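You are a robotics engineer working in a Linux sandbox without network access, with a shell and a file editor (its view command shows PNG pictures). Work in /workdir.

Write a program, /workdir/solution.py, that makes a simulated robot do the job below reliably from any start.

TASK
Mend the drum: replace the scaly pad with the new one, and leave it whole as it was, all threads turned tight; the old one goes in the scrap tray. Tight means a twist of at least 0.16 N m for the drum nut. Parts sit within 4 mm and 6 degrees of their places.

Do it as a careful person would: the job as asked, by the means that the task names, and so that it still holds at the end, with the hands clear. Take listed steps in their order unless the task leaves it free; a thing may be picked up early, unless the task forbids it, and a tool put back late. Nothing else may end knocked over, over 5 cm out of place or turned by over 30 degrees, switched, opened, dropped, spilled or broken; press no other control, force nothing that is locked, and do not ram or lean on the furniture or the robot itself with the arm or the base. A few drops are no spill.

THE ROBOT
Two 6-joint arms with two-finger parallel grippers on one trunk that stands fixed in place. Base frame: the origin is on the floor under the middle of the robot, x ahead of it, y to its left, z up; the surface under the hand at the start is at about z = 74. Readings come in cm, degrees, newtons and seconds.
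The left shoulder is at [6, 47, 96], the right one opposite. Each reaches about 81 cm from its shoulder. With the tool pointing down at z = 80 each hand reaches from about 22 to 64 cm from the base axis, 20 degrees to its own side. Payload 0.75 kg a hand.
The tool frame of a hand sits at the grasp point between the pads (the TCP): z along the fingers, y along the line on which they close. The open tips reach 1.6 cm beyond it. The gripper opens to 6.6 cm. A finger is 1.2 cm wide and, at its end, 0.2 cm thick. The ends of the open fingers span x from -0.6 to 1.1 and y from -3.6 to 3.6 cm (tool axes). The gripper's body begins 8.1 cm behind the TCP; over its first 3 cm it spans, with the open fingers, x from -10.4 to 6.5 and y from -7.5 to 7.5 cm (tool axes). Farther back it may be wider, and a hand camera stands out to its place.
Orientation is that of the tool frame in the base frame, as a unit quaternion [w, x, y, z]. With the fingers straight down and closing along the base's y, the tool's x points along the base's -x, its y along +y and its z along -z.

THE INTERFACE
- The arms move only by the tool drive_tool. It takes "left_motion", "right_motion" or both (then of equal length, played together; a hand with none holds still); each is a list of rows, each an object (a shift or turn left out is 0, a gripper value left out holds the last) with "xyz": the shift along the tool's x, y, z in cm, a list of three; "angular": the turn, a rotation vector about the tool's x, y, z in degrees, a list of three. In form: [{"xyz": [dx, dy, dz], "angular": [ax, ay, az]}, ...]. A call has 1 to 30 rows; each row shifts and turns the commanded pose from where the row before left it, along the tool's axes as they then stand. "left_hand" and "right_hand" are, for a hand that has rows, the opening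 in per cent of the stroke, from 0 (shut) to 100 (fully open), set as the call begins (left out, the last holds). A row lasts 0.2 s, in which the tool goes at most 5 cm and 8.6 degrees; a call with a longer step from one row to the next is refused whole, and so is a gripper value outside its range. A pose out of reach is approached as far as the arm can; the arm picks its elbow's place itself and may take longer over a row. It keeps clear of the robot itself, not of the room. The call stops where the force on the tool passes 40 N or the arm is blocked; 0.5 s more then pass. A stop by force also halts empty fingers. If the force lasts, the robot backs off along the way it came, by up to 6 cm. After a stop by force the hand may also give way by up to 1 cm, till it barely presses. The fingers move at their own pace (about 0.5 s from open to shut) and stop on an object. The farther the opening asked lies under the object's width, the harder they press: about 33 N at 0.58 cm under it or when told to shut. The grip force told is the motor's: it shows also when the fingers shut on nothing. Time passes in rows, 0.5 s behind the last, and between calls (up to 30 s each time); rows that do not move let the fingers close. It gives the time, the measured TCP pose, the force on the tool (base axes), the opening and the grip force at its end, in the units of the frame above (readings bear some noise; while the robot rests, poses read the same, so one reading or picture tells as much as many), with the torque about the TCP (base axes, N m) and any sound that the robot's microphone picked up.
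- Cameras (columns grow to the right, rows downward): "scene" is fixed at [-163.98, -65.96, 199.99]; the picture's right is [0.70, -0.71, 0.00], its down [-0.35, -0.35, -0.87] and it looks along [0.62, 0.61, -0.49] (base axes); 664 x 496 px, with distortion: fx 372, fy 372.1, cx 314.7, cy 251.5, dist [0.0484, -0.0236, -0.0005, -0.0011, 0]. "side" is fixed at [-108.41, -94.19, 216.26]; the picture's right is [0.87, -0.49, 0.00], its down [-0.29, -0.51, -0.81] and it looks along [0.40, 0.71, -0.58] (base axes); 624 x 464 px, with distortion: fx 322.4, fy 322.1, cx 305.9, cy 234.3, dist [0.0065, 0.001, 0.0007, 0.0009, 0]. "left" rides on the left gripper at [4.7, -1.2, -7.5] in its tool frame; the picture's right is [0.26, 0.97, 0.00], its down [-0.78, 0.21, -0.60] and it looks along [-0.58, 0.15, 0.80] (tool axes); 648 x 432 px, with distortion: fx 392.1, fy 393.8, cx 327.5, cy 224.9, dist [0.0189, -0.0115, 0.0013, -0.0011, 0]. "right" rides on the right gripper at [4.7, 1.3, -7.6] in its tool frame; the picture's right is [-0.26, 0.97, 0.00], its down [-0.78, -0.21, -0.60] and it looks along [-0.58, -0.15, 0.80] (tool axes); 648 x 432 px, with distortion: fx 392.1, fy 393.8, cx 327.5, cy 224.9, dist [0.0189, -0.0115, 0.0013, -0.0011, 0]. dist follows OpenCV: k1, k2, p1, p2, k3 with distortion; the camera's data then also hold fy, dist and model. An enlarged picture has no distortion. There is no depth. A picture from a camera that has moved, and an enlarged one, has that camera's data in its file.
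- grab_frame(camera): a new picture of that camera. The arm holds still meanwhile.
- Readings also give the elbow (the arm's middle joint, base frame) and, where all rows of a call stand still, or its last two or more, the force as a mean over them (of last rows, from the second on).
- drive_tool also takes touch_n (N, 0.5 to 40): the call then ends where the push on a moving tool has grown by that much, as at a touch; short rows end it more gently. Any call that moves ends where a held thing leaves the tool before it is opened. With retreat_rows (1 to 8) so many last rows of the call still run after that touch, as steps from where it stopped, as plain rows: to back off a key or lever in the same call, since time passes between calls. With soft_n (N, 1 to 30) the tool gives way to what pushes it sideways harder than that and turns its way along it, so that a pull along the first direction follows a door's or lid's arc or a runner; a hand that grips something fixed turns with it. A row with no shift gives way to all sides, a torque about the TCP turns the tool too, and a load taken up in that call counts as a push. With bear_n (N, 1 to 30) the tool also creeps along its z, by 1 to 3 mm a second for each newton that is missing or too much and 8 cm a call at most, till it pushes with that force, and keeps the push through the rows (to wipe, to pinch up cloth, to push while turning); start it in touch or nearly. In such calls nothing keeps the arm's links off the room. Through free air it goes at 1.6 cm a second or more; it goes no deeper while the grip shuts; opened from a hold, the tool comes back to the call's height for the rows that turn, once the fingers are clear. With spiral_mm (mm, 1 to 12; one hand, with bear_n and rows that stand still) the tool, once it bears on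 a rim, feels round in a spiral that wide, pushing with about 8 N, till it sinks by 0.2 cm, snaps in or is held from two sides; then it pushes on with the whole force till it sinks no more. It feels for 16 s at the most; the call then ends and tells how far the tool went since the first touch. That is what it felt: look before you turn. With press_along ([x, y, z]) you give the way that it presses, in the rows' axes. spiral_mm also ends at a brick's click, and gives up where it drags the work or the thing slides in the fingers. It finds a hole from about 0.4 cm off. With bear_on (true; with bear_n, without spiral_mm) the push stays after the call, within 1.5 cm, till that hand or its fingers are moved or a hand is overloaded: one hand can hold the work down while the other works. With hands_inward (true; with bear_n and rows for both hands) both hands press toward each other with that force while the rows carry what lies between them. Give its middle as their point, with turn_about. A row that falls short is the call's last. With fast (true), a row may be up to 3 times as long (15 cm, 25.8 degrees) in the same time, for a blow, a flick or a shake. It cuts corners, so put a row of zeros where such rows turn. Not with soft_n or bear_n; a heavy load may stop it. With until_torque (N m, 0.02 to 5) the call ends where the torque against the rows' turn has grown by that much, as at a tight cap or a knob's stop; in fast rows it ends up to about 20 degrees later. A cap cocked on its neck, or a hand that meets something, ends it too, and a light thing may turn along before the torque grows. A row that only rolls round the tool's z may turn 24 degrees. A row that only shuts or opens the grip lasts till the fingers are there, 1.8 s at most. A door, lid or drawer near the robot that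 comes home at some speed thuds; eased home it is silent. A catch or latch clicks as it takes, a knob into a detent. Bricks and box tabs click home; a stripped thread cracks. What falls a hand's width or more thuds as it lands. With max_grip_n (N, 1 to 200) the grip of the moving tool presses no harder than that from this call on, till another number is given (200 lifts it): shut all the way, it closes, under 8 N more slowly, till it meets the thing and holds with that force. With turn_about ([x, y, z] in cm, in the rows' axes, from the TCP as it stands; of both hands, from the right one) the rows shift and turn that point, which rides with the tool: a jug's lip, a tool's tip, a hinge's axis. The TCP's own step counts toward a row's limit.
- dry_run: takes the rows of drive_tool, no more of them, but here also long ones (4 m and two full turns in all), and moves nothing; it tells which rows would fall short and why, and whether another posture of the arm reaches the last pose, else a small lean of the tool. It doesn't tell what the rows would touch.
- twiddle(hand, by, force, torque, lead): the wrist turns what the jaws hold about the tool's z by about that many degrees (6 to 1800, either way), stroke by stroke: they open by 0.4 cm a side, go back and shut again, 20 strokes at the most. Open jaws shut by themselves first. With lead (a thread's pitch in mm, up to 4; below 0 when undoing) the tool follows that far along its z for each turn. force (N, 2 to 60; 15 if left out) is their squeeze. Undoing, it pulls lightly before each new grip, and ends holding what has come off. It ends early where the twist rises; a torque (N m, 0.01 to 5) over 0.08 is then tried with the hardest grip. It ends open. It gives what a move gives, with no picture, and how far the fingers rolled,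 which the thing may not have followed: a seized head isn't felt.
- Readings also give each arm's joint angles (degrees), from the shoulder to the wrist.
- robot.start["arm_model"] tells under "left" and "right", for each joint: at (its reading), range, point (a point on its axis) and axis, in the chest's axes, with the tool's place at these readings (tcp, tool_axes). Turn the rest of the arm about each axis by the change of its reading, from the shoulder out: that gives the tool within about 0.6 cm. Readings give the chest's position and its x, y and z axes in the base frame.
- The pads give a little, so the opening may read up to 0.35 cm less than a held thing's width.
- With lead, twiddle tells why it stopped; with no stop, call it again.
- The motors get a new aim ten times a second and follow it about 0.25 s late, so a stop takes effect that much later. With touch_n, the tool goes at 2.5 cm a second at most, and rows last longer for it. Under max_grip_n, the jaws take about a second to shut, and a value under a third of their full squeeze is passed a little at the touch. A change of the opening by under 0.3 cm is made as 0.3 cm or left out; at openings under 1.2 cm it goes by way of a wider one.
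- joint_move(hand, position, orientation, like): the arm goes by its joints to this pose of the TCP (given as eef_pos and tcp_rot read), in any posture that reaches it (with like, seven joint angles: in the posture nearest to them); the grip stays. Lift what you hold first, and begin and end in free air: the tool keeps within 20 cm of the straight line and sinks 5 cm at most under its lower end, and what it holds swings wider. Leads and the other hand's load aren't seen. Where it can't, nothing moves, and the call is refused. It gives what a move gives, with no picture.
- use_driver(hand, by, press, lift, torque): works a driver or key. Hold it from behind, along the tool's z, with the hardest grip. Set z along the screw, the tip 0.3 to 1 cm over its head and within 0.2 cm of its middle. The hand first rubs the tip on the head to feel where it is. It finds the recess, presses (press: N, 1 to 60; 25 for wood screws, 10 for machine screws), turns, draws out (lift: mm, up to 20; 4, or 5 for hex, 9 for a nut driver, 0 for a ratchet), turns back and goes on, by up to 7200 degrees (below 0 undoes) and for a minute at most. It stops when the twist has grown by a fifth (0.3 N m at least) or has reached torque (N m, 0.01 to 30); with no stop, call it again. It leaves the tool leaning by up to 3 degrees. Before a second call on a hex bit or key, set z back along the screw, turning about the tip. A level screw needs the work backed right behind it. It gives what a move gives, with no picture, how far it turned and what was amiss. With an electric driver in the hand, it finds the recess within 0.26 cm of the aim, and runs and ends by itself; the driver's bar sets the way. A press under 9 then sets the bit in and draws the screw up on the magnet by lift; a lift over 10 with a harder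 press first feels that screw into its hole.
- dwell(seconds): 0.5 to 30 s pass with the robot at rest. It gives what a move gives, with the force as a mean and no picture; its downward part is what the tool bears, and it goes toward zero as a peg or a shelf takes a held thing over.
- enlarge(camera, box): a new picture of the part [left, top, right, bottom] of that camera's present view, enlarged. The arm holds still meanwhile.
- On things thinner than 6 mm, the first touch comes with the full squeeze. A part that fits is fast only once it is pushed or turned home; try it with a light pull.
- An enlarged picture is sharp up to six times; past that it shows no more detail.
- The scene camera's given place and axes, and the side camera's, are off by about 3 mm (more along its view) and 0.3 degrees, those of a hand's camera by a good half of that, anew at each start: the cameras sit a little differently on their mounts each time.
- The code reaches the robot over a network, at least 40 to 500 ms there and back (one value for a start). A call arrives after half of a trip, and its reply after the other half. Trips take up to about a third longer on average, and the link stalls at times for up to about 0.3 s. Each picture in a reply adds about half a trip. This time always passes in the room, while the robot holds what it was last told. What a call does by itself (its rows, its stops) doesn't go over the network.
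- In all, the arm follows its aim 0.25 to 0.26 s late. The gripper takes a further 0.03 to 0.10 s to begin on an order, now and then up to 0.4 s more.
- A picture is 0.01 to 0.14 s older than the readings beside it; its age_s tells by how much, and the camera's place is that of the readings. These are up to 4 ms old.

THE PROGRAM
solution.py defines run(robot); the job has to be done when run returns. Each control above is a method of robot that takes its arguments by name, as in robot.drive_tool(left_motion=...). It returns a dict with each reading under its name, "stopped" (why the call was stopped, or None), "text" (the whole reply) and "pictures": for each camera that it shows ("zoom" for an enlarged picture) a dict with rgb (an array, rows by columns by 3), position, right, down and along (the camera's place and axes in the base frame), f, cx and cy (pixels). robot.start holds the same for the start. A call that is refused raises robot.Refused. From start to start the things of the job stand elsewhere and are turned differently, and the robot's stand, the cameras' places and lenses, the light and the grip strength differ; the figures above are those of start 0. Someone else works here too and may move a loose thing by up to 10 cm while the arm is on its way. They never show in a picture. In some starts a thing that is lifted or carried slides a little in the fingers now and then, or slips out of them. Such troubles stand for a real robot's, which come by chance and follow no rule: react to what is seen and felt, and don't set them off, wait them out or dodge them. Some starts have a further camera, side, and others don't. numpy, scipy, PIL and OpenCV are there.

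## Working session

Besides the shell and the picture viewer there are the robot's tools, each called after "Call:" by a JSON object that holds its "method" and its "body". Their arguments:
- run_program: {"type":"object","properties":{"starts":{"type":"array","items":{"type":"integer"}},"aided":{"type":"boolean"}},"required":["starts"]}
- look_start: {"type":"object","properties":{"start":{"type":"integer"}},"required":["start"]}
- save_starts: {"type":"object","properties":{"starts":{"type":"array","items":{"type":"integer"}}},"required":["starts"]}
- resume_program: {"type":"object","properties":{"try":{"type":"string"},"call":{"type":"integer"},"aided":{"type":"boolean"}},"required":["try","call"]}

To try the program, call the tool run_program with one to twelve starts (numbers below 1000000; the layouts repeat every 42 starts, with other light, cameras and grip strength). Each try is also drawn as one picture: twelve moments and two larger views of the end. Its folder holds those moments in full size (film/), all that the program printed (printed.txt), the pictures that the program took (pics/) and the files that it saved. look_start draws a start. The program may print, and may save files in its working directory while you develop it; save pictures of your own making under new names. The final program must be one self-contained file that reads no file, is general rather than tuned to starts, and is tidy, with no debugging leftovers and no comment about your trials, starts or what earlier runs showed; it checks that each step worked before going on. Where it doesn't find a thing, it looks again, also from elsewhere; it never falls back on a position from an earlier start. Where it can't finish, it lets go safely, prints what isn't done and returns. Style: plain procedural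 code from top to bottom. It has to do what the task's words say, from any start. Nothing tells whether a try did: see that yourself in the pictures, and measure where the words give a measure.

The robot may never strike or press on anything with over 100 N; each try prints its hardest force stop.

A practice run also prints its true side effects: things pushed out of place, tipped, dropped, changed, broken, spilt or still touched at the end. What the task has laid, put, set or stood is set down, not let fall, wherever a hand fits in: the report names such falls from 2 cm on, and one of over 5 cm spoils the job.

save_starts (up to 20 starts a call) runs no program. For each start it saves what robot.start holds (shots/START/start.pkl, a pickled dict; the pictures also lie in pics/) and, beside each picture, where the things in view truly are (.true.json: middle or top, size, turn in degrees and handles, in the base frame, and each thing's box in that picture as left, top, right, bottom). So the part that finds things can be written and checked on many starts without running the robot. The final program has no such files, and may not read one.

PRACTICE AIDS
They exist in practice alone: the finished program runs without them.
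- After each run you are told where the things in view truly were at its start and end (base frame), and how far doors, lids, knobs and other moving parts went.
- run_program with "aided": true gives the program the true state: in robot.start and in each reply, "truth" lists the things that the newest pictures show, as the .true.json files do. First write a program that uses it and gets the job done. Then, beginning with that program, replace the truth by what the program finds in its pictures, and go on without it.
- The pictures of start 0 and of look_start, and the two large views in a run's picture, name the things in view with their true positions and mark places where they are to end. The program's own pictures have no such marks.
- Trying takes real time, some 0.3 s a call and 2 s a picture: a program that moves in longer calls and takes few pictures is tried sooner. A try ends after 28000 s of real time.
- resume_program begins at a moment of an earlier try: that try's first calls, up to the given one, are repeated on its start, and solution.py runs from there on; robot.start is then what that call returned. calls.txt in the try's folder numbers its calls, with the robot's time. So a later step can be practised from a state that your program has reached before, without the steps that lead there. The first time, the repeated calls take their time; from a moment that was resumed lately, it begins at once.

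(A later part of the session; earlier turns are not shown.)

```bash
cd /workdir; cat src/f_parts.py src/g_pads.py src/h_job.py; cat dev_tail.py mk.sh exp_tools.py
```

```text
# ---------------------------------------------------------------- the small parts and the wheel

def on_axle(arm, z):
    """The point of the drum's axis at the height z, by this arm's last sight of the drum."""
    return arm.drum + (z - WHEEL.seat) * UP


def working(arm, place):
    return pointing(bearing(arm, place), PITCH)


def see_drum(arm, parts):
    """Measure the wheel from close above. parts are those that sit on it."""
    for _ in range(3):
        go_over(arm, on_axle(arm, PIN_TOP + 5), working(arm, arm.drum), opening=STROKE)
        view = look(arm)
        wheel = locate(view, WHEEL, arm.drum, 2.5, ON_DRUM, stack(parts))
        if wheel and np.linalg.norm(wheel.p - arm.drum) < 1.5:
            arm.drum = wheel.p + 5.5 * (wheel.rot[:, 2] - UP)
            return view, wheel
        arm.drum = (wheel or search(arm, WHEEL, arm.drum, 12, stack(parts), ON_DRUM)).p
    raise Trouble('the drum could not be measured')


def hover(arm, part, foot):
    """Stand with the open fingers just over a part."""
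    rot = working(arm, foot)
    p = foot + (part.pinch + 1.5) * UP - rot @ PINCH
    reach(arm, p, rot, 1.5, opening=part.width + 2)
    settle(arm, p, rot, .2, .5, 3)


def pinch(arm, part, foot, axes=UPRIGHT):
    """Come down on a part from just over it and grip it."""
    rot = working(arm, foot)
    settle(arm, foot + part.pinch * UP - rot @ PINCH, rot, .08, .12, 8)
    p, rot = pose(arm)
    if abs(grip(arm, 0) - part.width) > .35:
        grip(arm, part.width + 2)
        reach(arm, p + 5 * UP, rot, 1.5)
        raise Trouble('the fingers did not close on the %s as they should' % part.name)
    arm.holds = SimpleNamespace(part=part, p=rot.T @ (foot - p) * [1, 0, 1], rot=rot.T @ axes)


def held_foot(arm):
    p, rot = pose(arm)
    return p + rot @ arm.holds.p


def see_held(arm, view):
    """Measure how the part sits in the fingers, and mark what it hides in the view."""
    held = arm.holds
    if link.now[arm.name + '_opening'] < held.part.width - .6:
        raise Lost('the %s slipped out of the fingers' % held.part.name)
    shifts = [view.rot @ [x, 0, z] for x in (-.3, 0, .3) for z in (-.3, 0, .3, .6)]
    found = refit(view, held.part, view.tcp + view.rot @ held.p, view.rot @ held.rot, IN_HAND, shifts)
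    if found:
        held.p, held.rot = view.rot.T @ (found.p - view.tcp), view.rot.T @ found.rot
    rims = [circle(0, 0, radius, z, 24)[0] for radius, low, high in held.part.solids for z in (low, high)]
    cover(view, view.tcp + (held.p + np.vstack(rims) @ held.rot.T) @ view.rot.T, 5)
    return found is not None


def carrying(arm, foot):
    """The tool's pose at which the held part stands upright with its foot at the given place."""
    rot = working(arm, foot)
    rot = turn(np.degrees(np.cross(rot @ arm.holds.rot[:, 2], UP))) @ rot
    return foot - rot @ arm.holds.p, rot


def slide(arm, p, rot):
    """Go straight up or down in short steps, as along the axle. False if something is in the way."""
    start = pose(arm)[0][2]
    for z in np.linspace(start, p[2], int(np.ceil(abs(p[2] - start) / 1.4)) + 1)[1:]:
        travel(arm, at_height(p, z), rot, .7)
        settle(arm, at_height(p, z), rot, .15, .5, 2)
        if abs(load(arm)) > 2.5 * TOUCH:
            return False
    return True


def let_go(arm):
    """Open the fingers and rise clear of the part."""
    ease(arm)
    width, arm.holds = arm.holds.part.width, None
    grip(arm, width + 2)
    p, rot = pose(arm)
    reach(arm, p + 4 * UP, rot, 1.)


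def lift_off(arm):
    """Draw the held part up off the axle."""
    part = arm.holds.part
    foot = at_height(arm.drum, PIN_TOP - part.mouth + .8)
    if not slide(arm, at_height(pose(arm)[0], (foot - pose(arm)[1] @ arm.holds.p)[2]), pose(arm)[1]):
        raise Trouble('the %s sticks on the axle' % part.name)
    reach(arm, *carrying(arm, at_height(foot, PIN_TOP + 3.5)))
    see_held(arm, look(arm))


def set_down(arm):
    """Stand the held part on its place on the table."""
    part = arm.holds.part
    go_over(arm, *carrying(arm, part.place + 4 * UP))
    see_held(arm, look(arm))
    reach(arm, *carrying(arm, part.place + 1.2 * UP), 1.)
    if dive(arm, 2.5):
        raise Trouble('the %s did not meet the table' % part.name)
    part.place = held_foot(arm)
    let_go(arm)


def pick_up(arm, part):
    """Find a part on the table and lift it."""
    for _ in range(8):
        view = view_from(arm, part.place + part.face[1] * UP, PITCH, 13 + part.face[0])
        found = locate(view, part, part.place, 3)
        if not found or np.linalg.norm(found.p - part.place) > 1.2:
            part.place = (found or search(arm, part, part.place, 13)).p
            continue
        part.place = found.p
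        hover(arm, part, found.p)
        if refit(look(arm), part, found.p, found.rot, ON_TABLE, []):
            pinch(arm, part, found.p, found.rot)
            reach(arm, *carrying(arm, part.place + 4 * UP), 1.)
            see_held(arm, look(arm))
            return
    raise Trouble('the %s does not stay put' % part.name)


def thread_on(arm, below):
    """Get the hole of the held part over the axle's tip. below are the parts that sit on the wheel."""
    part = arm.holds.part
    for number, shift in enumerate(ROUND_ABOUT):
        if number % 5 == 0:
            go_over(arm, *carrying(arm, on_axle(arm, PIN_TOP + 3.5)))
            view = look(arm)
            see_held(arm, view)
            if part is not WHEEL:
                wheel = locate(view, WHEEL, arm.drum, 1.5, ON_DRUM, stack(below))
                if wheel:
                    arm.drum = wheel.p + 5.5 * (wheel.rot[:, 2] - UP)
            reach(arm, *carrying(arm, on_axle(arm, PIN_TOP - part.mouth + 1.)), 1.)
        aim = on_axle(arm, PIN_TOP - part.mouth + .4) + part.catch * turn(bearing(arm, arm.drum) * UP) @ shift
        settle(arm, *carrying(arm, aim), .05, .2, 8)
        if dive(arm, held_foot(arm)[2] - aim[2] + 1.):
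            return
        ease(arm, aim[2] - held_foot(arm)[2] + .1)
    raise Trouble('the %s did not go onto the axle' % part.name)


def put_on(arm, below, rise=0.):
    """Thread the held part onto the axle and work it down till it rests, so much above its seat."""
    part = arm.holds.part
    thread_on(arm, below)
    for shift in ROUND_ABOUT[:10]:
        rest_at = on_axle(arm, part.seat + rise) + .15 * shift
        settle(arm, *carrying(arm, at_height(rest_at, held_foot(arm)[2])), .07, .4, 3)
        if held_foot(arm)[2] < rest_at[2] + 1 or slide(arm, *carrying(arm, rest_at + .5 * UP)):
            dive(arm, 1.5)
        if held_foot(arm)[2] < rest_at[2] - .7:
            break
        if held_foot(arm)[2] < rest_at[2] + .45:
            return
        ease(arm, .2)
    raise Trouble('the %s does not come to rest on its seat' % part.name)


# ---------------------------------------------------------------- bush and nut

def hold_down(arm):
    """Press on the wheel with the shut fingers, from the side."""
    yaw = bearing(arm, arm.drum) + 25 * arm.side
    p, rot = arm.drum + 3.5 * UP - 4.9 * heading(yaw), pointing(yaw, 69)
    go_over(arm, p - 9 * heading(yaw) + 3 * UP, rot, opening=0)
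    reach(arm, p, rot, 1.5)
    settle(arm, p, rot, .25, .4, 3)
    if dive(arm, 2., 2 * TOUCH):
        raise Trouble('the second hand missed the wheel')


def withdraw(arm):
    ease(arm, .5)
    p, rot = pose(arm)
    reach(arm, p - 10 * rot[:, 2], rot)
    rest(arm)


def pull_bush(arm, helper):
    see_drum(arm, [COLLAR, NUT, BUSH])
    hold_down(helper)
    hover(arm, BUSH, on_axle(arm, BUSH.seat))
    pinch(arm, BUSH, on_axle(arm, BUSH.seat))
    link.heard = ''
    for _ in range(14):
        heave(arm, .5)
        if 'pop' in link.heard or held_foot(arm)[2] > on_axle(arm, BUSH.seat + 1)[2]:
            break
    lift_off(arm)
    withdraw(helper)


def roll(arm, angle, lead=0., per_row=24, **options):
    """Turn the hand clockwise about its own axis, and follow a thread of that lead."""
    count = int(abs(angle) / per_row) + 1
    return drive(arm, [{'xyz': [0, 0, lead * angle / 360 / count], 'angular': [0, 0, angle / count]}] * count, **options)


def wound(arm):
    """How far the wrist is turned clockwise."""
    return -arm.side * joints(arm)[5]


def twist(arm):
    """The torque (N m) against a clockwise turn."""
    return -pose(arm)[1][:, 2] @ link.now[arm.name + '_wrist_torque']


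def grip_nut(arm, height, angle):
    """Grip the nut from straight above, with the wrist wound to the given angle."""
    p = on_axle(arm, height + 1.7)
    roll(arm, angle - wound(arm))
    rot = pose(arm)[1]
    rot = turn(np.degrees(np.cross(rot[:, 2], -UP))) @ rot
    settle(arm, p, rot, .12, .2, 6)
    if abs(grip(arm, 0) - NUT.width) > .35:
        raise Trouble('the fingers did not close on the nut as they should')


def over_nut(arm, height):
    rot = pointing(bearing(arm, arm.drum), 0)
    reach(arm, on_axle(arm, height + 3.6), working(arm, arm.drum), 1.5, opening=NUT.width + 1.6)
    reach(arm, on_axle(arm, height + 2.), rot, 1.)


def leave_nut(arm):
    grip(arm, NUT.width + 1.6)
    roll(arm, -wound(arm))
    reach(arm, on_axle(arm, PIN_TOP + 3), working(arm, arm.drum), 1.5)


def nut_height(arm):
    """How high the nut's foot stands on the axle."""
    view, wheel = see_drum(arm, [])
    nut = refit(view, NUT, on_axle(arm, NUT.seat + .4), UPRIGHT, ON_AXLE, [z * UP for z in (-.4, .4)])
    if not nut:
        raise Trouble('the nut is not seen on the axle')
    return WHEEL.seat + nut.p[2] - wheel.p[2]


def unscrew(arm):
    """Turn the nut till it rests on the end of the thread."""
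    for _ in range(3):
        height = nut_height(arm)
        strokes = int(np.ceil((NUT.seat + NUT_RUN - height) / THREAD * 360 / 300 + 1))
        over_nut(arm, height)
        for _ in range(max(strokes, 2)):
            grip_nut(arm, height, 150)
            roll(arm, -300, THREAD)
            height = min(height + THREAD * 300 / 360, NUT.seat + NUT_RUN)
            grip(arm, NUT.width + 1.6)
        leave_nut(arm)
        height = nut_height(arm)
        if height > NUT.seat + NUT_RUN - .15:
            return height
    raise Trouble('the nut does not come up the thread')


def turn_tight(arm, idle):
    """Turn the gripped nut on in small steps while it resists. True once it has taken the twist asked for."""
    firm = 0
    for _ in range(10):
        extra = twist(arm) - idle
        firm += extra > TIGHT
        if firm == 3 or firm == 2 and extra > TIGHT + .08:
            return True
        if extra < .04 or wound(arm) > 160:
            break
        roll(arm, 4, THREAD)
    return firm > 1


def tighten(arm):
    """Run the nut down the thread and tighten it."""
    height = nut_height(arm)
    over_nut(arm, height)
    idle = [.07]
    for _ in range(12):
        grip_nut(arm, height, -150)
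        while wound(arm) < 120:
            fast = height > NUT.seat + 2.5 * THREAD
            before = wound(arm)
            roll(arm, min(135 - before, 100 if fast else 15), THREAD, 24 if fast else 15, until_torque=.2)
            height -= THREAD * (wound(arm) - before) / 360
            if twist(arm) > np.median(idle) + .07 and turn_tight(arm, np.median(idle)):
                leave_nut(arm)
                if nut_height(arm) > NUT.seat + .3:
                    raise Trouble('the nut jams above its seat')
                return
            if link.now['stopped'] or link.now[arm.name + '_opening'] < NUT.width - .05:
                break
            idle.append(twist(arm))
        grip(arm, NUT.width + 1.6)
    leave_nut(arm)
    raise Trouble('the nut does not get tight')


def press_home(arm):
    """Push the bush down till it snaps in."""
    for _ in range(20):
        if 'snap' in link.heard:
            return
        if load(arm) > 6 * TOUCH:
            break
        heave(arm, -.4)
    raise Trouble('the bush does not snap in')


# ---------------------------------------------------------------- the pads

def pad_grip(arm):
    """From a pad's foot to the tool that pinches its wall, and the tool's axes: the same on the whole way."""
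    yaw = bearing(arm, arm.drum)
    for _ in range(3):
        wall = 5.15 * heading(yaw + 90 * arm.side)
        yaw = bearing(arm, arm.drum + wall)
    for pitch in range(30, 61, 3):
        rot = pointing(yaw, pitch)
        offset = at_height(wall - rot @ [.05, 0, .6], 10.45 + heading(pitch) @ [1.6, .9, 0])
        if stretch(arm, at_height(arm.drum, PIN_TOP + 2) + offset, rot) < 58.3:
            break
    return offset, rot


def see_pad(arm, pad, foot, radius):
    """Measure a standing pad, from nearly straight above."""
    for _ in range(4):
        found = search(arm, pad, foot, radius, play=ON_DRUM)
        if np.linalg.norm((found.p - foot)[:2]) < 2:
            return found.p
        foot = found.p
    raise Trouble('the %s does not stay put' % pad.name)


def pinch_pad(arm, pad, force):
    """Find a pad and take it by its wall."""
    offset, rot = pad_grip(arm)
    for _ in range(4):
        pad.place = see_pad(arm, pad, pad.place, 13)
        go_over(arm, pad.place + offset + 3 * UP, rot, opening=3.3)
        settle(arm, pad.place + offset + 2.6 * UP, rot, .2, .5, 3)
        if not refit(look(arm), pad, pad.place, UPRIGHT, ON_TABLE, []):
            continue
        reach(arm, pad.place + offset + .3 * UP, rot, 1.)
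        settle(arm, pad.place + offset, rot, .1, .15, 6)
        p, axes = pose(arm)
        width = grip(arm, 0, force)
        arm.holds = SimpleNamespace(part=pad, p=axes.T @ (pad.place - p), rot=axes.T)
        if 1.3 < width < 2.15:
            return offset, rot
        leave_pad(arm)
    raise Trouble('the %s could not be gripped' % pad.name)


def leave_pad(arm):
    ease(arm)
    arm.holds = None
    grip(arm, 3.3)
    p, rot = pose(arm)
    reach(arm, p + 4 * UP - 1.5 * rot[:, 2], rot, 1.)
    reach(arm, at_height(p - 4 * rot[:, 2], max(p[2] + 8, PIN_TOP + 4)), rot)


def scrap_pad(arm):
    tray = find_tray(arm)
    OLD_PAD.place = on_axle(arm, OLD_PAD.seat)
    offset, rot = pinch_pad(arm, OLD_PAD, 10)
    slide(arm, OLD_PAD.place + offset + 10.5 * UP, rot)
    reach(arm, at_height(OLD_PAD.place, PIN_TOP + 2) + offset, rot, 1.5)
    reach(arm, at_height(tray, PIN_TOP + 2) + offset, rot, 2.)
    reach(arm, tray + offset + 4.5 * UP, rot, 2.)
    settle(arm, tray + offset + 1.2 * UP, rot, .3, .4, 4)
    dive(arm, 2.5)
    leave_pad(arm)
    OLD_PAD.place = see_pad(arm, OLD_PAD, tray, 4)


def fit_pad(arm):
    offset, rot = pinch_pad(arm, PAD, 3)
    reach(arm, PAD.place + offset + 3 * UP, rot, 1.)
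    reach(arm, at_height(PAD.place, PIN_TOP + 2) + offset, rot, 2.)
    reach(arm, on_axle(arm, PIN_TOP + 2) + offset, rot, 2.)
    reach(arm, on_axle(arm, PAD.seat + 11.5) + offset, rot, 1.5)
    settle(arm, on_axle(arm, PAD.seat + 10.5) + offset, rot, .1, .3, 8)
    look(arm)
    slide(arm, on_axle(arm, PAD.seat + .6) + offset, rot)
    dive(arm, 1.5)
    leave_pad(arm)
    PAD.place = see_pad(arm, PAD, on_axle(arm, PAD.seat), 4)


# ---------------------------------------------------------------- the job

def take_off(arm, part, on_wheel, height=None):
    _, wheel = see_drum(arm, on_wheel)
    hover(arm, part, on_axle(arm, height or part.seat))
    pinch(arm, part, on_axle(arm, height or part.seat), wheel.rot if part is WHEEL else UPRIGHT)
    lift_off(arm)
    set_down(arm)


def prepare(left, right):
    for arm in (left, right):
        if not calibrate_camera(arm, link.robot.start['pictures'][arm.name]):
            raise Trouble('the fingers are not seen')
    for arm in (left, right):
        rest(arm)
    calibrate([left, right], left)
    PAD.place = search(left, PAD, at_height(left.drum + [0, 25, 0], BOARD), 22).p
    rest(left)
    calibrate([left, right], right)
    rest(right)
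    worker, helper = sorted((left, right), key=lambda arm: np.linalg.norm(arm.drum - arm.shoulder))
    choose_places(worker, [WHEEL, NUT, COLLAR, BUSH], PAD.place)
    return worker, helper


def strip(worker, helper):
    pull_bush(worker, helper)
    set_down(worker)
    take_off(worker, NUT, [], unscrew(worker))
    take_off(worker, COLLAR, [COLLAR])
    take_off(worker, WHEEL, [])
    rest(worker)


def rebuild(worker):
    pick_up(worker, WHEEL)
    put_on(worker, [])
    let_go(worker)
    pick_up(worker, COLLAR)
    put_on(worker, [])
    let_go(worker)
    pick_up(worker, NUT)
    put_on(worker, [COLLAR], NUT_RUN)
    let_go(worker)
    tighten(worker)
    pick_up(worker, BUSH)
    link.heard = ''
    put_on(worker, [COLLAR, NUT])
    press_home(worker)
    let_go(worker)
    see_drum(worker, [COLLAR, NUT, BUSH])
    rest(worker)


def run(robot):
    link.robot, link.now = robot, robot.start
    left, right = new_arm('left', robot.start), new_arm('right', robot.start)
    try:
        worker, helper = prepare(left, right)
        strip(worker, helper)
        scrap_pad(right)
        rest(right)
        fit_pad(left)
        rest(left)
        rebuild(worker)
    except Trouble as trouble:
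        print('Not done:', trouble)


# ======== development wrapper ========
import pickle, time, functools, os
np.set_printoptions(precision=2, suppress=True, linewidth=200)
class Log:
    def __init__(s, robot):
        s.robot = robot; s.n = 0; s.start = robot.start; s.Refused = robot.Refused; s.truth = {}
        s.f = open('log.pkl', 'wb'); s.put(0, 'start', {}, robot.start)
    def put(s, n, name, k, r):
        d = dict(r)
        if 'pictures' in d:
            d['pictures'] = {c: dict(p, rgb=cv2.imencode('.png', p['rgb'])[1]) for c, p in d['pictures'].items()}
        if name == 'grab_frame' and hasattr(link, 'arms'):
            d['arms'] = {a.name: dict(offset=a.offset, eye=getattr(a, 'eye', None), drum=a.drum, drum_axes=a.drum_axes, holds=a.holds and dict(vars(a.holds), part=a.holds.part.name)) for a in link.arms}
        d['where'] = list(STACK)
        pickle.dump((n, name, k, d), s.f); s.f.flush()
        for t in r.get('truth') or []: s.truth[t['name']] = t
    def __getattr__(s, name):
        f = getattr(s.robot, name)
        def g(**k):
            s.n += 1
            r = f(**k); s.put(s.n, name, k, r)
            ex = [l for l in r['text'].split('\n') if l.startswith(('heard', 'stopped')) or 'out of reach' in l]
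            if ex: note('!!', [e[:170] for e in ex])
            return r
        return g
STACK = []
NOTES = open('notes.txt', 'w')
def short(x):
    if isinstance(x, SimpleNamespace):
        if hasattr(x, 'support'): return '<%s t%s seen %.2f sup %.2f>' % (x.p, np.round(np.degrees(x.rot[:2, 2]), 1), x.seen, x.support)
        return getattr(x, 'name', '_')
    if isinstance(x, (list, tuple)): return '[' + ','.join(short(y) for y in x) + ']'
    if isinstance(x, np.ndarray) and x.size > 6: return 'M'
    if isinstance(x, (float, np.floating)): return '%.2f' % x
    return str(x)
def note(*a):
    NOTES.write('%4d %6.1f %s%s\n' % (link.robot.n, link.now['clock'], ' ' * len(STACK), ' '.join(x if isinstance(x, str) else short(x) if not isinstance(x, list) else str(x) for x in a))); NOTES.flush()
def trace(name, enter=False, after=None):
    f = globals()[name]
    @functools.wraps(f)
    def g(*a, **k):
        if enter: note('>', name, short(a))
        STACK.append(name); n0 = link.robot.n
        try: r = f(*a, **k)
        except Trouble as e:
            STACK.pop(); note('x', name, repr(e)); raise
        STACK.pop(); note(name, '' if enter else short(a), '->', short(r), '(%d)' % (link.robot.n - n0), after(r, *a) if after else '')
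        return r
    globals()[name] = g
def tru(name):
    t = link.robot.truth.get(name)
    return '%s %s t%s' % (name, t['centre'], t['tilt']) if t else ''
def miss(r, arm, p, rot, *a):
    P, R = pose(arm); return 'miss %s %s' % (P - p, np.round(turn_vector(R @ rot.T), 1))
for n in TRACE_ENTER:
    if n in globals(): trace(n, True)
trace('locate', after=lambda r, v, part, *a: tru(part.name)); trace('refit', after=lambda r, v, part, *a: tru(getattr(part, 'name', '')))
trace('roll', after=lambda r, arm, *a: 'j5 %.0f twist %.2f load %.1f %s' % (wound(arm), twist(arm), load(arm), pose(arm)[0])); trace('see_held', after=lambda r, arm, *a: '%s %s' % (arm.holds.p, np.round(np.degrees(arm.holds.rot[:2, 2]), 1)))
trace('settle', after=miss); trace('travel', after=miss); trace('grip', after=lambda r, arm, *a: link.now[arm.name + '_grip_force'])
trace('dive', after=lambda r, arm, *a: '%s load %.1f' % (pose(arm)[0], load(arm))); trace('ease', after=lambda r, arm, *a: '%s load %.1f' % (pose(arm)[0], load(arm)))
trace('fit_offsets', after=lambda r, arms: ' '.join('%s %s' % (a.offset, a.drum) for a in arms) + ' maxres %.1f' % abs(r[6 * len(arms):]).max())
_run = globals().get('run'); _new_arm = new_arm
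def new_arm(*a):
    arm = _new_arm(*a); link.arms = [x for x in getattr(link, 'arms', []) if x.name != arm.name] + [arm]; return arm
def run(robot):
    log = Log(robot); link.robot = log; link.now = robot.start; t = time.process_time()
    try: (globals().get('experiment') or _run)(log)
    finally: print('calls', log.n, 'clock', link.now['clock'], 'cpu %.0f' % (time.process_time() - t))
#!/bin/bash
cd /workdir; cat src/[a-y]_*.py > sol.py; cat sol.py ${1:-exp.py} dev_tail.py > solution.py; python3 -m pyflakes sol.py 2>/dev/null; python3 -c "import ast;ast.parse(open('solution.py').read())"
TRACE_ENTER = ['calibrate', 'choose_places', 'search', 'find_tray', 'see_drum', 'pinch', 'lift_off', 'set_down', 'pick_up', 'thread_on', 'put_on', 'hold_down', 'pull_bush', 'unscrew', 'tighten', 'press_home', 'nut_height', 'pinch_pad', 'scrap_pad', 'fit_pad', 'hover', 'turn_tight', 'let_go', 'slide']
```

```bash
cd /workdir; python3 show.py runs/033_start11 3 .8; cat exp_r.py | tail -30; cat show.py; cat ev.py; cat state.py; ls runs | tail -20
```

```text
[3, 5, 7, 9, 11]
TRACE_ENTER = ['calibrate', 'choose_places', 'search', 'find_tray', 'see_drum', 'pinch', 'lift_off', 'set_down', 'pick_up', 'thread_on', 'put_on', 'hold_down', 'pull_bush', 'unscrew', 'tighten', 'press_home', 'nut_height', 'pinch_pad', 'scrap_pad', 'fit_pad', 'hover', 'turn_tight', 'let_go', 'slide']
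def restore(robot):
    link.robot, link.now = robot, robot.start; out = []
    arm = new_arm('left', {'arm_model': {'left': {'at': [59.72, 12.31, 0.01, 60.33, 0.04, 108.59, 59.5], 'range': [[-175.0, 175.0], [-104.0, 70.0], [0.0, 0.0], [2.0, 178.0], [-175.0, 175.0], [-105.0, 126.0], [-175.0, 175.0]], 'point': [[6.0, 47.0, -4.8], [6.0, 47.0, 0.0], [6.0, 47.0, 0.0], [12.16, 36.45, 28.04], [21.78, 19.97, 34.01], [26.59, 11.73, 36.99], [26.47, 11.92, 26.52]], 'axis': [[0.0, 0.0, -1.0], [0.8636, 0.5042, 0.0], [0.0, 0.0, 0.0], [0.8636, 0.5042, 0.0], [-0.4812, 0.8243, -0.2984], [0.8637, 0.504, -0.0007], [0.0115, -0.0183, 0.9998]], 'slides': [False, False, False, False, False, False, False], 'tcp': [26.37, 12.09, 17.02], 'tool_axes': [[-0.9999, 0.0032, 0.0108], [0.0034, 0.9998, 0.0182], [-0.0107, 0.0182, -0.9998]]}, 'right': {'at': [50.07, 6.99, 0.0, 76.56, 0.09, 97.49, 49.85], 'range': [[-175.0, 175.0], [-104.0, 70.0], [0.0, 0.0], [2.0, 178.0], [-175.0, 175.0], [-105.0, 126.0], [-175.0, 175.0]], 'point': [[6.0, -47.0, -4.81], [6.0, -47.0, 0.0], [6.0, -47.0, 0.0], [12.14, -39.67, 29.05], [24.89, -24.43, 31.3], [31.27, -16.81, 32.43], [31.14, -16.95, 21.95]], 'axis': [[0.0, 0.0, 1.0], [-0.7668, 0.6419, 0.0], [0.0, 0.0, 0.0], [-0.7668, 0.6419, 0.0], [0.6378, 0.7619, 0.1124], [-0.7669, 0.6418, 0.0016], [-0.0129, -0.0129, -0.9998]], 'slides': [False, False, False, False, False, False, False], 'tcp': [31.02, -17.07, 12.45], 'tool_axes': [[-0.9999, -0.003, 0.0121], [-0.0032, 0.9999, -0.0129], [-0.0121, -0.0129, -0.9998]]}}, 'chest position': [0.01, -0.0, 95.99]})
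    arm.offset = np.array([-0.8037590183287082, -0.01810436564472936, -0.3625220249306761, 1.1455811534211517, 0.48017044272299036, 1.2591723805591681])
    arm.drum = np.array([36.91236212649946, -0.8924075878824125, 88.62759072369757])
    arm.eye = np.array([4.844771474877467, -1.2840406001194034, -7.67948643792953])
    arm.eye_axes = np.array([[0.25671557228779657, -0.7760586481846653, -0.5760469507971895], [0.9664866159959986, 0.20666352201863855, 0.15229514032777047], [0.0008579309719811316, -0.5958382022366829, 0.8031040410244525]])
    out.append(arm)
    arm = new_arm('right', {'arm_model': {'left': {'at': [59.72, 12.31, 0.01, 60.33, 0.04, 108.59, 59.5], 'range': [[-175.0, 175.0], [-104.0, 70.0], [0.0, 0.0], [2.0, 178.0], [-175.0, 175.0], [-105.0, 126.0], [-175.0, 175.0]], 'point': [[6.0, 47.0, -4.8], [6.0, 47.0, 0.0], [6.0, 47.0, 0.0], [12.16, 36.45, 28.04], [21.78, 19.97, 34.01], [26.59, 11.73, 36.99], [26.47, 11.92, 26.52]], 'axis': [[0.0, 0.0, -1.0], [0.8636, 0.5042, 0.0], [0.0, 0.0, 0.0], [0.8636, 0.5042, 0.0], [-0.4812, 0.8243, -0.2984], [0.8637, 0.504, -0.0007], [0.0115, -0.0183, 0.9998]], 'slides': [False, False, False, False, False, False, False], 'tcp': [26.37, 12.09, 17.02], 'tool_axes': [[-0.9999, 0.0032, 0.0108], [0.0034, 0.9998, 0.0182], [-0.0107, 0.0182, -0.9998]]}, 'right': {'at': [50.07, 6.99, 0.0, 76.56, 0.09, 97.49, 49.85], 'range': [[-175.0, 175.0], [-104.0, 70.0], [0.0, 0.0], [2.0, 178.0], [-175.0, 175.0], [-105.0, 126.0], [-175.0, 175.0]], 'point': [[6.0, -47.0, -4.81], [6.0, -47.0, 0.0], [6.0, -47.0, 0.0], [12.14, -39.67, 29.05], [24.89, -24.43, 31.3], [31.27, -16.81, 32.43], [31.14, -16.95, 21.95]], 'axis': [[0.0, 0.0, 1.0], [-0.7668, 0.6419, 0.0], [0.0, 0.0, 0.0], [-0.7668, 0.6419, 0.0], [0.6378, 0.7619, 0.1124], [-0.7669, 0.6418, 0.0016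], [-0.0129, -0.0129, -0.9998]], 'slides': [False, False, False, False, False, False, False], 'tcp': [31.02, -17.07, 12.45], 'tool_axes': [[-0.9999, -0.003, 0.0121], [-0.0032, 0.9999, -0.0129], [-0.0121, -0.0129, -0.9998]]}}, 'chest position': [0.01, -0.0, 95.99]})
    arm.offset = np.array([-0.3105934766315239, -0.5662749512494496, 0.4854626504113602, 1.268762366411163, -1.845760876947994, -2.563479848635194])
    arm.drum = np.array([36.85581567887921, -0.8373351374938789, 88.68474032930499])
    arm.eye = np.array([4.297655807755399, 1.1124697409654913, -7.373482017728746])
    arm.eye_axes = np.array([[-0.2570690568941838, -0.7755018164443832, -0.5766389101326732], [0.9663899146294802, -0.20477308722454213, -0.15543009892217183], [0.0024561942026116103, -0.5972142960780429, 0.8020779585988177]])
    out.append(arm)
    return out
def experiment(robot):
    left, right = restore(robot)
    c = np.array([35.9, -56.8, 75.4])
    for pitch, dist, swing in ((0, 25, 0), (0, 14, 0), (10, 13, 40), (10, 13, -40), (25, 14, 0)):
        view_from(right, c, pitch, dist, swing)
    view_from(right, np.array([35.8, -53, 75]), 25, 13, 0)
import sys
from dev import *
P=logpics(sys.argv[1]); cols=int(sys.argv[2]); sc=float(sys.argv[3])
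ks=[k for k in P if isinstance(k,int)]
if len(sys.argv)>4:
    sel=[]
    for a in sys.argv[4:]:
        if '-' in a: lo,hi=map(int,a.split('-')); sel+=[k for k in ks if lo<=k<=hi]
        else: sel.append(int(a))
    ks=sel
sheet([dec(P[k])['rgb'] for k in ks],[f"{k} {P[k]['cam']}" for k in ks],cols,sc); print(ks)
"""events: things that jump while not held; parts that move in the hand"""
import sys,glob
from lib import *
for d in sorted(sum([glob.glob('runs/'+a+'*') for a in sys.argv[1:]],[])):
    L=readlog(d); st=L[0][3]
    if 'arm_model' not in st or st['clock']>0: continue
    A={h:new_arm(h,st) for h in('left','right')}; last={}; k0=0
    for n,name,k,r in L:
        for h,a in (r.get('arms') or {}).items(): A[h].offset=a['offset']
        if 'left_eef_pos' not in r or n<25: continue
        link.now=r; H={h:pose(A[h])+(r[h+'_opening'],r[h+'_grip_force']) for h in A}; W=r['where']
        for t in r.get('truth') or []:
            if 'centre' not in t: continue
            c=np.array(t['centre']); nm=t['name']
            h=min(H,key=lambda h:np.linalg.norm(H[h][0]-c)); p,rot,o,f=H[h]; dist=np.linalg.norm(p-c); e=rot.T@(c-p); pad='pad' in nm
            held=f>(.25 if pad else 10) and .5<o<3.1 and dist<(10 if pad else 2.9) and nm not in('drum cage','scrap tray','drum kit board') and abs(e[1])<(9 if pad else .8)
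            if held and not pad: held=abs(o-PARTS[nm].width)<.3
            if held and pad: held=any('pad' in w for w in W)
            if nm in last and k0<12:
                n0,c0,held0,dist0,e0,o0,t0=last[nm]; msg=None
                if not held and not held0 and np.linalg.norm(c-c0)>1.2 and (n-n0<3 or abs(c[2]-c0[2])<.3): msg=('JUMP',nm,n0,'->',n,c0,c,'tilt',t['tilt'],'tcp dist %.1f -> %.1f'%(dist0,np.linalg.norm(p-c0)),W[-2:])
                if held0 and not held and n-n0<3 and o<o0-.3: msg=('DROP',nm,n,c0,c,'tilt',t['tilt'],W[-3:],r['stopped'])
                if held and held0 and n-n0<3 and 'roll' not in W and np.linalg.norm(e-e0)>(1.2 if pad else .25+.02*np.linalg.norm(c-c0)): msg=('SLIDE',nm,n,np.round(e-e0,2),'tilt',t0,t['tilt'],W[-3:])
                if msg: print(d[5:],*msg); k0+=1
            last[nm]=(n,c,held,dist,e,o,t['tilt'])
        if r['stopped'] and 'left the tool' in r['stopped']: print(d[5:],'LEFT',n,W[-3:])
"""state.py RUN CALL : prints python source that restores the arms' calibration as of that call"""
import sys
from lib import *
d,c='runs/'+sys.argv[1],int(sys.argv[2]); L=readlog(d); st=L[0][3]; A=boot(st); arms=None
for n,name,k,r in L:
    if n<=c and r.get('arms'): arms=r['arms']
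print('def restore(robot):\n    link.robot, link.now = robot, robot.start; out = []')
for h in('left','right'):
    a=arms[h]; model={'arm_model':st['arm_model'],'chest position':st['chest position']}
    print('    arm = new_arm(%r, %r)'%(h,model))
    for key,v in (('offset',a['offset']),('drum',a['drum']),('eye',A[h].eye),('eye_axes',A[h].eye_axes)): print('    arm.%s = np.array(%r)'%(key,np.array(v).tolist()))
    print('    out.append(arm)')
print('    return out')
028_start0
028_start3
029_start0
029_start3
030_start0
030_start1
030_start2
030_start4
030_start5
030_start6
031_start4
032_start10
032_start11
032_start12
032_start13
032_start14
032_start7
032_start8
032_start9
033_start11
```

View /workdir/tmp/m.png

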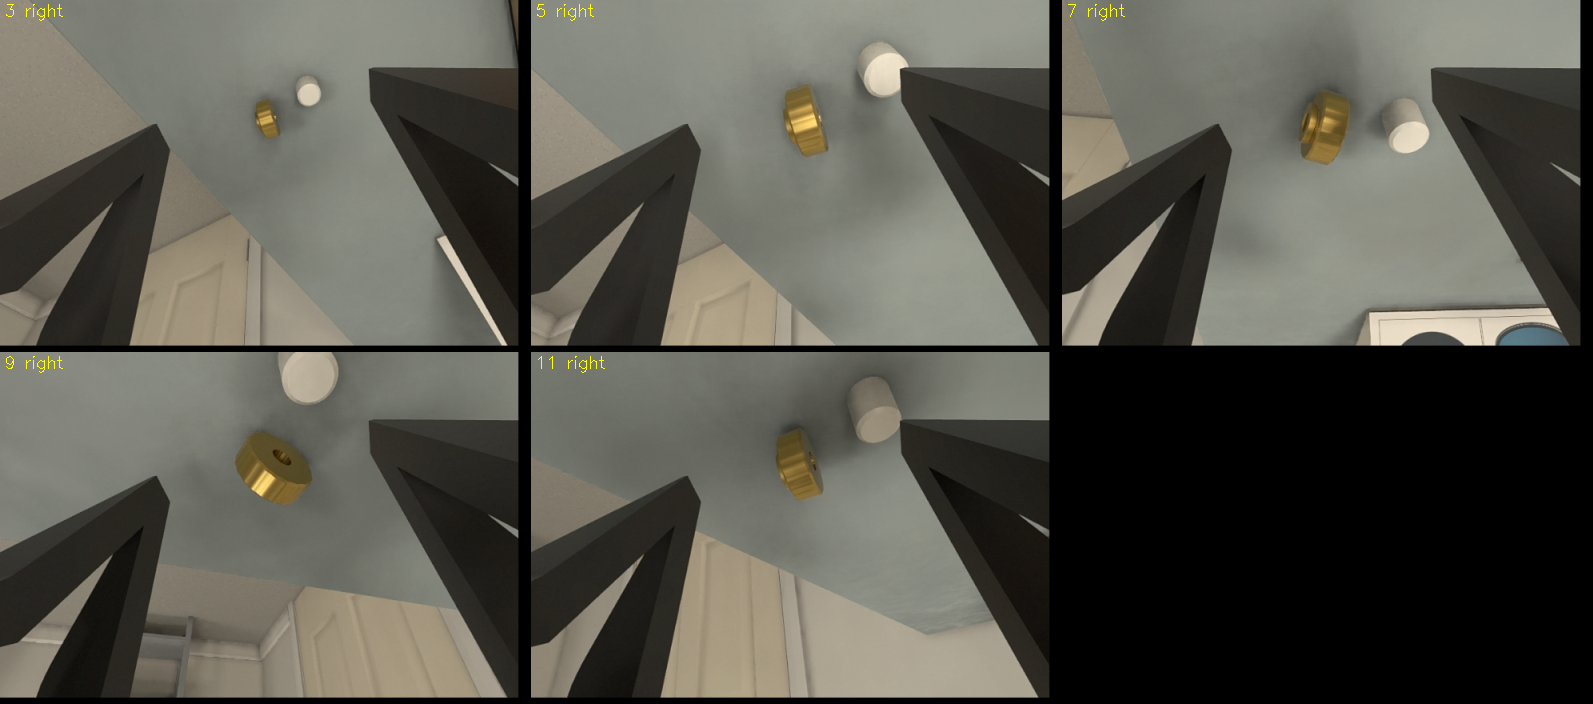

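```bash
cd /workdir; cat lib.py; cat dev.py; cat tr.py; python3 ev.py 030 032 | cut -c1-220
```

```text
import sys, pickle, json
from dev import readlog, sheet, plot, Image
import glob
for f in sorted(glob.glob('/workdir/src/[a-y]_*.py')): exec(compile(open(f).read(), f, 'exec'))
np.set_printoptions(precision=2, suppress=True, linewidth=200)
def decode(p):
    p=dict(p)
    if p['rgb'].ndim<3: p['rgb']=cv2.imdecode(p['rgb'],1)
    return p
def boot(start):
    link.now=start; A={}
    for h in ('left','right'):
        A[h]=new_arm(h,start); A[h].ok=calibrate_camera(A[h],decode(start['pictures'][h]))
    return A
def frames(d):
    last=None; out={}
    for n,name,k,r in readlog(d):
        if 'left_eef_pos' in r: last=r
        if name=='grab_frame' and k['camera'] in ('left','right'): out[n]=(k['camera'],r['pictures'][k['camera']],last,{t['name']:t for t in r.get('truth',[])})
    return out
def vw(A,fr):
    link.now=fr[2]; return view_of(A[fr[0]],decode(fr[1]))
def overlay(view,items,s=1):
    im=np.clip((view.image/16)**2,0,255); im=255*(im/255)**.75
    im[view.covered>0]=im[view.covered>0]*.7+[25,0,25]; im=cv2.resize(im.astype(np.uint8),None,fx=s,fy=s,interpolation=cv2.INTER_CUBIC)
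    for shape,f in items:
        if f is None: continue
        P,T=outline(shape,np.linalg.solve(f.rot,view.eye-f.p)); P=f.p+P@f.rot.T; T=T@f.rot.T; uv=project(view,P); d,cl,_=find_edges(view,P,T,2)
        for (u,v),dd,c in zip(uv,d,cl):
            if 0<=u<648 and 0<=v<432 and not view.covered[int(v),int(u)]: cv2.circle(im,(int((u+.5)*s),int((v+.5)*s)),1,(0,255,0) if abs(dd)<1 and c>2.5 else (255,0,0),-1)
    return im
def tiles(ims,labels,cols,scale=1,out='tmp/m.png'):
    T=[]
    for im,l in zip(ims,labels):
        t=cv2.resize(im,None,fx=scale,fy=scale,interpolation=cv2.INTER_AREA); cv2.putText(t,str(l),(4,14),0,.5,(255,255,0),1); T.append(t)
    while len(T)%cols: T.append(T[0]*0)
    Image.fromarray(np.vstack([np.hstack(T[i:i+cols]) for i in range(0,len(T),cols)])).save(out)

def bundle(items,build,x0,sig,names,iters=3,play=(3,3,5)):
    """items: (view,key,fitresult); build(x,key)->shape. Linearised bundle with free poses."""
    x=np.array(x0,float)
    for it in range(iters):
        H=np.diag(1/np.array(sig)**2); g=H@(np.array(x0)-x); rr=[]
        for k,(v,key,f) in enumerate(items):
            sh=build(x,key); f2=fit([v],sh,f.p,getattr(f,'rot0',f.rot),play,(4,3,2,2)); f.p,f.rot,f.support=f2.p,f2.rot,f2.support
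            e=np.linalg.solve(f.rot,v.eye-f.p); P,T=outline(sh,e); W=f.p+P@f.rot.T
            keep=sample(v.covered,project(v,W)[None],cv2.INTER_NEAREST)[0]==0; P=P[keep];T=T[keep];W=W[keep]
            d,cl,rate=find_edges(v,W,T@f.rot.T,2); Jp=np.hstack([rate,np.radians(np.cross(W-f.p,rate))])
            # parameter derivatives through matching of rims
            def prims(s): return np.array(list(s.rings)+[(0,0,r,z) for r,a,b in s.solids for z in (a,b)],float)
            Q=prims(sh); rad=np.hypot(P[:,None,0]-Q[None,:,0],P[:,None,1]-Q[None,:,1]); side=T[:,2]>.5
            cost=abs(rad-Q[None,:,2])*10+np.where(side[:,None],.01,1)*abs(P[:,None,2]-Q[None,:,3]); j=cost.argmin(1)
            out=np.c_[(P[:,:2]-Q[j,:2])/Q[j,2:3],0*d]; Jx=[]
            for i in range(len(x)):
                y=x.copy(); y[i]+=1e-3; D=(prims(build(y,key))-Q)[j]/1e-3
                dP=np.c_[D[:,:2],D[:,3]]+out*D[:,2:3]; Jx.append(((dP@f.rot.T)*rate).sum(1))
            Jx=np.array(Jx).T; w=np.clip((cl-2)/3,0,1)/(1+(d/.6)**2)
            A=Jp.T@(w[:,None]*Jp)+np.diag(.6/np.array(play)**2); B=Jp.T@(w[:,None]*Jx); S=np.linalg.solve(A,B)
            H+=Jx.T@(w[:,None]*Jx)-B.T@S; g+=Jx.T@(w*d)-S.T@(Jp.T@(w*d)); rr.append(np.median(abs(d[w>.2])))
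        x+=np.linalg.solve(H,g); sd=np.sqrt(np.diag(np.linalg.inv(H)))
        print('res %.3f sup %.2f'%(np.mean(rr),np.mean([f.support for _,_,f in items])),' '.join('%s=%.3f(%.3f)'%t for t in zip(names,x,sd)))
    return x
PARTS={p.name:p for p in (WHEEL,COLLAR,NUT,BUSH,PAD,OLD_PAD)}
def shots(d,s=None):
    """yields n, arm, view, record, truth for every hand picture of a run"""
    L=readlog(d); st=L[0][3]
    if 'arm_model' not in st or 'left' not in st.get('pictures',{}) or st['clock']>0: st=pickle.load(open('shots/%s/start.pkl'%d.split('start')[1],'rb'))
    A=boot(st); last=L[0][3]
    for n,name,k,r in L:
        if 'left_eef_pos' in r: last=r
        if name=='grab_frame' and k['camera'] in A:
            for h,a in r['arms'].items(): A[h].offset=a['offset']; A[h].drum=a['drum']; A[h].holds=a['holds'] and SimpleNamespace(**dict(a['holds'],part=PARTS[a['holds']['part']]))
            link.now=last; arm=A[k['camera']]
            yield n,arm,view_of(arm,decode(r['pictures'][k['camera']])),r,{t['name']:t for t in r.get('truth',[])}
def crop(view,items,centre,half=70,s=3.5):
    im=overlay(view,items,s); u=(project(view,centre)+.5)*s; h=int(half*s)
    im=np.pad(im,((h,h),(h,h),(0,0))); u=np.clip(u,0,[648*s-1,432*s-1]).astype(int); return im[u[1]:u[1]+2*h,u[0]:u[0]+2*h].copy()
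import json, numpy as np, cv2
from PIL import Image
from scipy.spatial.transform import Rotation as Rot
np.set_printoptions(precision=2, suppress=True, linewidth=200)
def loadpic(path):
    d=json.load(open(path.replace('.png','.json')))
    for k in ('position','right','down','along','dist'):
        if k in d: d[k]=np.array(d[k],float)
    d['rgb']=np.array(Image.open(path).convert('RGB'))
    return d
def camR(p):
    M=np.stack([p['right'],p['down'],p['along']],1); u,s,v=np.linalg.svd(M); return u@v
def projc(p,Q):
    x=Q[...,0]/Q[...,2]; y=Q[...,1]/Q[...,2]
    if p.get('dist') is not None:
        k1,k2,p1,p2,k3=p['dist']; r2=x*x+y*y; g=1+k1*r2+k2*r2*r2+k3*r2**3
        x,y=x*g+2*p1*x*y+p2*(r2+2*x*x), y*g+p1*(r2+2*y*y)+2*p2*x*y
    return np.stack([p['f']*x+p['cx'],p.get('fy',p['f'])*y+p['cy']],-1)
def proj(p,P): return projc(p,(np.asarray(P)-p['position'])@camR(p))
def circ(c,r,z,n=90):
    a=np.linspace(0,2*np.pi,n,endpoint=False); return np.stack([c[0]+r*np.cos(a),c[1]+r*np.sin(a),0*a+z],1)
def draw(im,uv,col=(0,255,0),s=1):
    for u,v in uv:
        if abs(u)<1e4 and abs(v)<1e4: cv2.circle(im,(int(round((u+.5)*s-.5)),int(round((v+.5)*s-.5))),1,col,-1)
import pickle
def readlog(d):
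    L=[]; f=open(d+'/log.pkl','rb')
    while True:
        try: L.append(pickle.load(f))
        except Exception: break
    return L
def logpics(d,L=None):
    out={}; last=None
    for n,name,k,r in (L or readlog(d)):
        if 'left_eef_pos' in r: last=r
        for c,p in r.get('pictures',{}).items():
            if n==0 and c not in ('left','right'): continue
            p=dict(p); p['png']=p.pop('rgb'); p['cam']=k.get('camera',c); p['reading']=last; p['truth']=r.get('truth'); p['n']=n; p['zoom']=c=='zoom'
            out[n if n else c]=p
    return out
def dec(p):
    if 'rgb' not in p: p['rgb']=cv2.imdecode(p['png'],1)
    return p
def sheet(ims,labels,cols=4,scale=.75,out='tmp/m.png',gamma=.8):
    T=[]
    for im,l in zip(ims,labels):
        t=np.zeros((440,664,3),np.uint8); im=im[:440,:664]; t[:im.shape[0],:im.shape[1]]=(255*(im/255)**gamma)
        t=cv2.resize(t,None,fx=scale,fy=scale,interpolation=cv2.INTER_AREA); cv2.putText(t,str(l),(4,16),0,.55,(255,255,0),1); T.append(t)
    while len(T)%cols: T.append(T[0]*0)
    Image.fromarray(np.vstack([np.hstack(T[i:i+cols]) for i in range(0,len(T),cols)])).save(out)
def plot(x,y,col=None,w=500,h=200,yl=None,title='',line=True):
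    im=np.full((h,w,3),255,np.uint8); x=np.array(x,float); y=np.array(y,float)
    lo,hi=yl or (y.min()-1e-6,y.max()+1e-6); X=((x-x.min())/(np.ptp(x)+1e-9)*(w-50)+40).astype(int); f=lambda y:(h-10-(np.array(y)-lo)/(hi-lo)*(h-20)).astype(int); Y=f(y)
    st=10**np.floor(np.log10((hi-lo)/2)); st*=5 if (hi-lo)/st>12 else 2 if (hi-lo)/st>7 else 1
    for t in np.arange(np.ceil(lo/st)*st,hi,st): cv2.line(im,(35,int(f(t))),(w,int(f(t))),(225,225,225)); cv2.putText(im,'%.3g'%round(t,6),(0,int(f(t))+4),0,.35,(0,0,0))
    if line: cv2.polylines(im,[np.stack([X,Y],1).astype(np.int32)],False,(190,190,190))
    for i in range(len(x)): cv2.circle(im,(int(X[i]),int(Y[i])),2,(0,0,0) if col is None else col[i],-1)
    cv2.putText(im,title+' x %.3g..%.3g'%(x.min(),x.max()),(50,10),0,.4,(0,120,0)); return im
import sys
from dev import *
# tr.py DIR name a b [arm] : truth of a thing, with grip readings, where it changes
d,name,a,b=sys.argv[1],sys.argv[2],int(sys.argv[3]),int(sys.argv[4]); arm=sys.argv[5] if len(sys.argv)>5 else None; last=None; k=0
for n,nm,kw,r in readlog('runs/'+d):
    if not a<=n<=b: continue
    t=[t for t in r.get('truth') or [] if name in t['name']]
    s=(t[0]['centre'],t[0]['tilt']) if t else None
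    g=(r.get(arm+'_opening'),r.get(arm+'_grip_force'),r.get(arm+'_eef_pos')) if arm else ''
    if (s!=last or arm) and k<40: print(n,nm[:5],s,g); k+=1
    last=s
030_start2 SLIDE new pad 303 [0.35 0.8  0.93] tilt 7 2 ['fit_pad', 'slide', 'settle']
030_start2 DROP drum nut 583 [36.6 -5.9 93.2] [36.7 -5.8 93.2] tilt 1 ['tighten', 'roll'] stopped in row 2 (right hand): the torque grew by the amount asked; the commanded pose is now the measured one
030_start2 DROP thrust collar 585 [37.  -5.7 92.1] [37.1 -5.4 92.1] tilt 3 ['tighten', 'roll'] stopped in row 1 (right hand): the held thing left the tool; the commanded pose is now the measured one
030_start2 LEFT 585 ['tighten', 'roll']
030_start4 DROP scaly pad 240 [36.6  4.1 84.7] [36.5  3.9 83.4] tilt 0 ['scrap_pad', 'slide', 'settle'] None
030_start4 JUMP drum cage 239 -> 240 [36.7  4.  86.7] [36.5  4.  85.5] tilt 0 tcp dist 6.0 -> 8.1 ['slide', 'settle']
030_start5 JUMP new pad 307 -> 308 [37.8 19.9 81.2] [39.8 26.6 81.2] tilt 0 tcp dist 11.4 -> 10.9 ['pinch_pad', 'settle']
032_start10 DROP thrust collar 199 [ 39.4  50.1 100.3] [39.  46.8 74.5] tilt 0 ['set_down', 'travel'] stopped in row 8 (left hand): the held thing left the tool; the commanded pose is now the measured one
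032_start10 LEFT 199 ['set_down', 'travel']
032_start11 SLIDE new pad 302 [0.96 1.09 0.87] tilt 0 12 ['fit_pad', 'travel']
032_start11 JUMP thrust collar 331 -> 375 [ 37.9 -47.   74.5] [ 31.1 -41.7  74.5] tilt 0 tcp dist 13.2 -> 14.1 ['search', 'travel']
032_start11 DROP drum nut 445 [ 36.  -60.5  78.9] [ 35.9 -56.8  75.4] tilt 90 ['put_on', 'thread_on', 'travel'] stopped in row 1 (right hand): the held thing left the tool; the commanded pose is now the measured one
032_start11 LEFT 445 ['put_on', 'thread_on', 'travel']
032_start12 JUMP thrust collar 374 -> 375 [35.6 59.  74.5] [33.7 59.2 74.5] tilt 2 tcp dist 27.3 -> 5.5 ['pick_up', 'travel']
032_start12 JUMP thrust collar 375 -> 377 [33.7 59.2 74.5] [27.3 59.6 74.5] tilt 0 tcp dist 5.5 -> 13.9 ['search', 'travel']
032_start13 JUMP axle bush 71 -> 72 [ 32.  -61.2 100.1] [ 32.3 -61.9  79.3] tilt 1 tcp dist 1.6 -> 19.7 ['set_down', 'travel']
032_start13 JUMP axle bush 72 -> 74 [ 32.3 -61.9  79.3] [ 32.2 -61.9  76.3] tilt 1 tcp dist 1.7 -> 2.2 ['set_down', 'travel']
032_start13 JUMP drum nut 168 -> 169 [ 53.5 -59.1 100. ] [ 53.7 -59.1  79.3] tilt 1 tcp dist 1.6 -> 19.7 ['set_down', 'travel']
032_start13 JUMP drum nut 169 -> 171 [ 53.7 -59.1  79.3] [ 53.7 -59.3  76.1] tilt 1 tcp dist 1.6 -> 2.6 ['set_down', 'travel']
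032_start13 JUMP end wheel 238 -> 239 [ 40.9 -54.7  99. ] [ 42.1 -55.   80. ] tilt 0 tcp dist 2.2 -> 17.2 ['set_down', 'travel']
032_start13 JUMP drum nut 445 -> 446 [ 53.  -59.2  74.7] [ 55.8 -60.5  74.7] tilt 0 tcp dist 26.8 -> 6.4 ['pick_up', 'travel']
032_start13 JUMP drum nut 446 -> 448 [ 55.8 -60.5  74.7] [ 60.8 -62.9  74.7] tilt 0 tcp dist 8.1 -> 15.4 ['search', 'travel']
032_start13 JUMP drum nut 460 -> 461 [ 60.8 -62.8  74.7] [ 60.5 -62.6  78.2] tilt 2 tcp dist 1.6 -> 4.7 ['pick_up', 'travel']
032_start13 JUMP drum nut 461 -> 463 [ 60.5 -62.6  78.2] [ 60.4 -62.6 101.2] tilt 2 tcp dist 1.6 -> 23.9 ['thread_on', 'travel']
032_start7 JUMP axle bush 65 -> 66 [32.5 64.  99.9] [33.  64.1 79.4] tilt 0 tcp dist 1.8 -> 19.2 ['set_down', 'travel']
032_start7 JUMP axle bush 66 -> 68 [33.  64.1 79.4] [32.8 64.1 76.1] tilt 0 tcp dist 1.7 -> 2.4 ['set_down', 'travel']
032_start7 DROP end wheel 242 [50.4 55.2 99.3] [50.8 55.5 75.5] tilt 1 ['set_down', 'travel'] stopped in row 7 (left hand): the held thing left the tool; the commanded pose is now the measured one
032_start7 LEFT 242 ['set_down', 'travel']
032_start8 DROP drum nut 173 [41.6  4.1 95.9] [41.5  4.  93.9] tilt 0 ['lift_off', 'slide', 'travel'] stopped in row 2 (left hand): the held thing left the tool; the commanded pose is now the measured one
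032_start8 LEFT 173 ['lift_off', 'slide', 'travel']
032_start9 DROP scaly pad 257 [36.6 -0.9 94.3] [38.4 -2.7 91.1] tilt 23 ['scrap_pad', 'travel'] stopped in row 6 (right hand): the held thing left the tool; the commanded pose is now the measured one
032_start9 LEFT 257 ['scrap_pad', 'travel']
```

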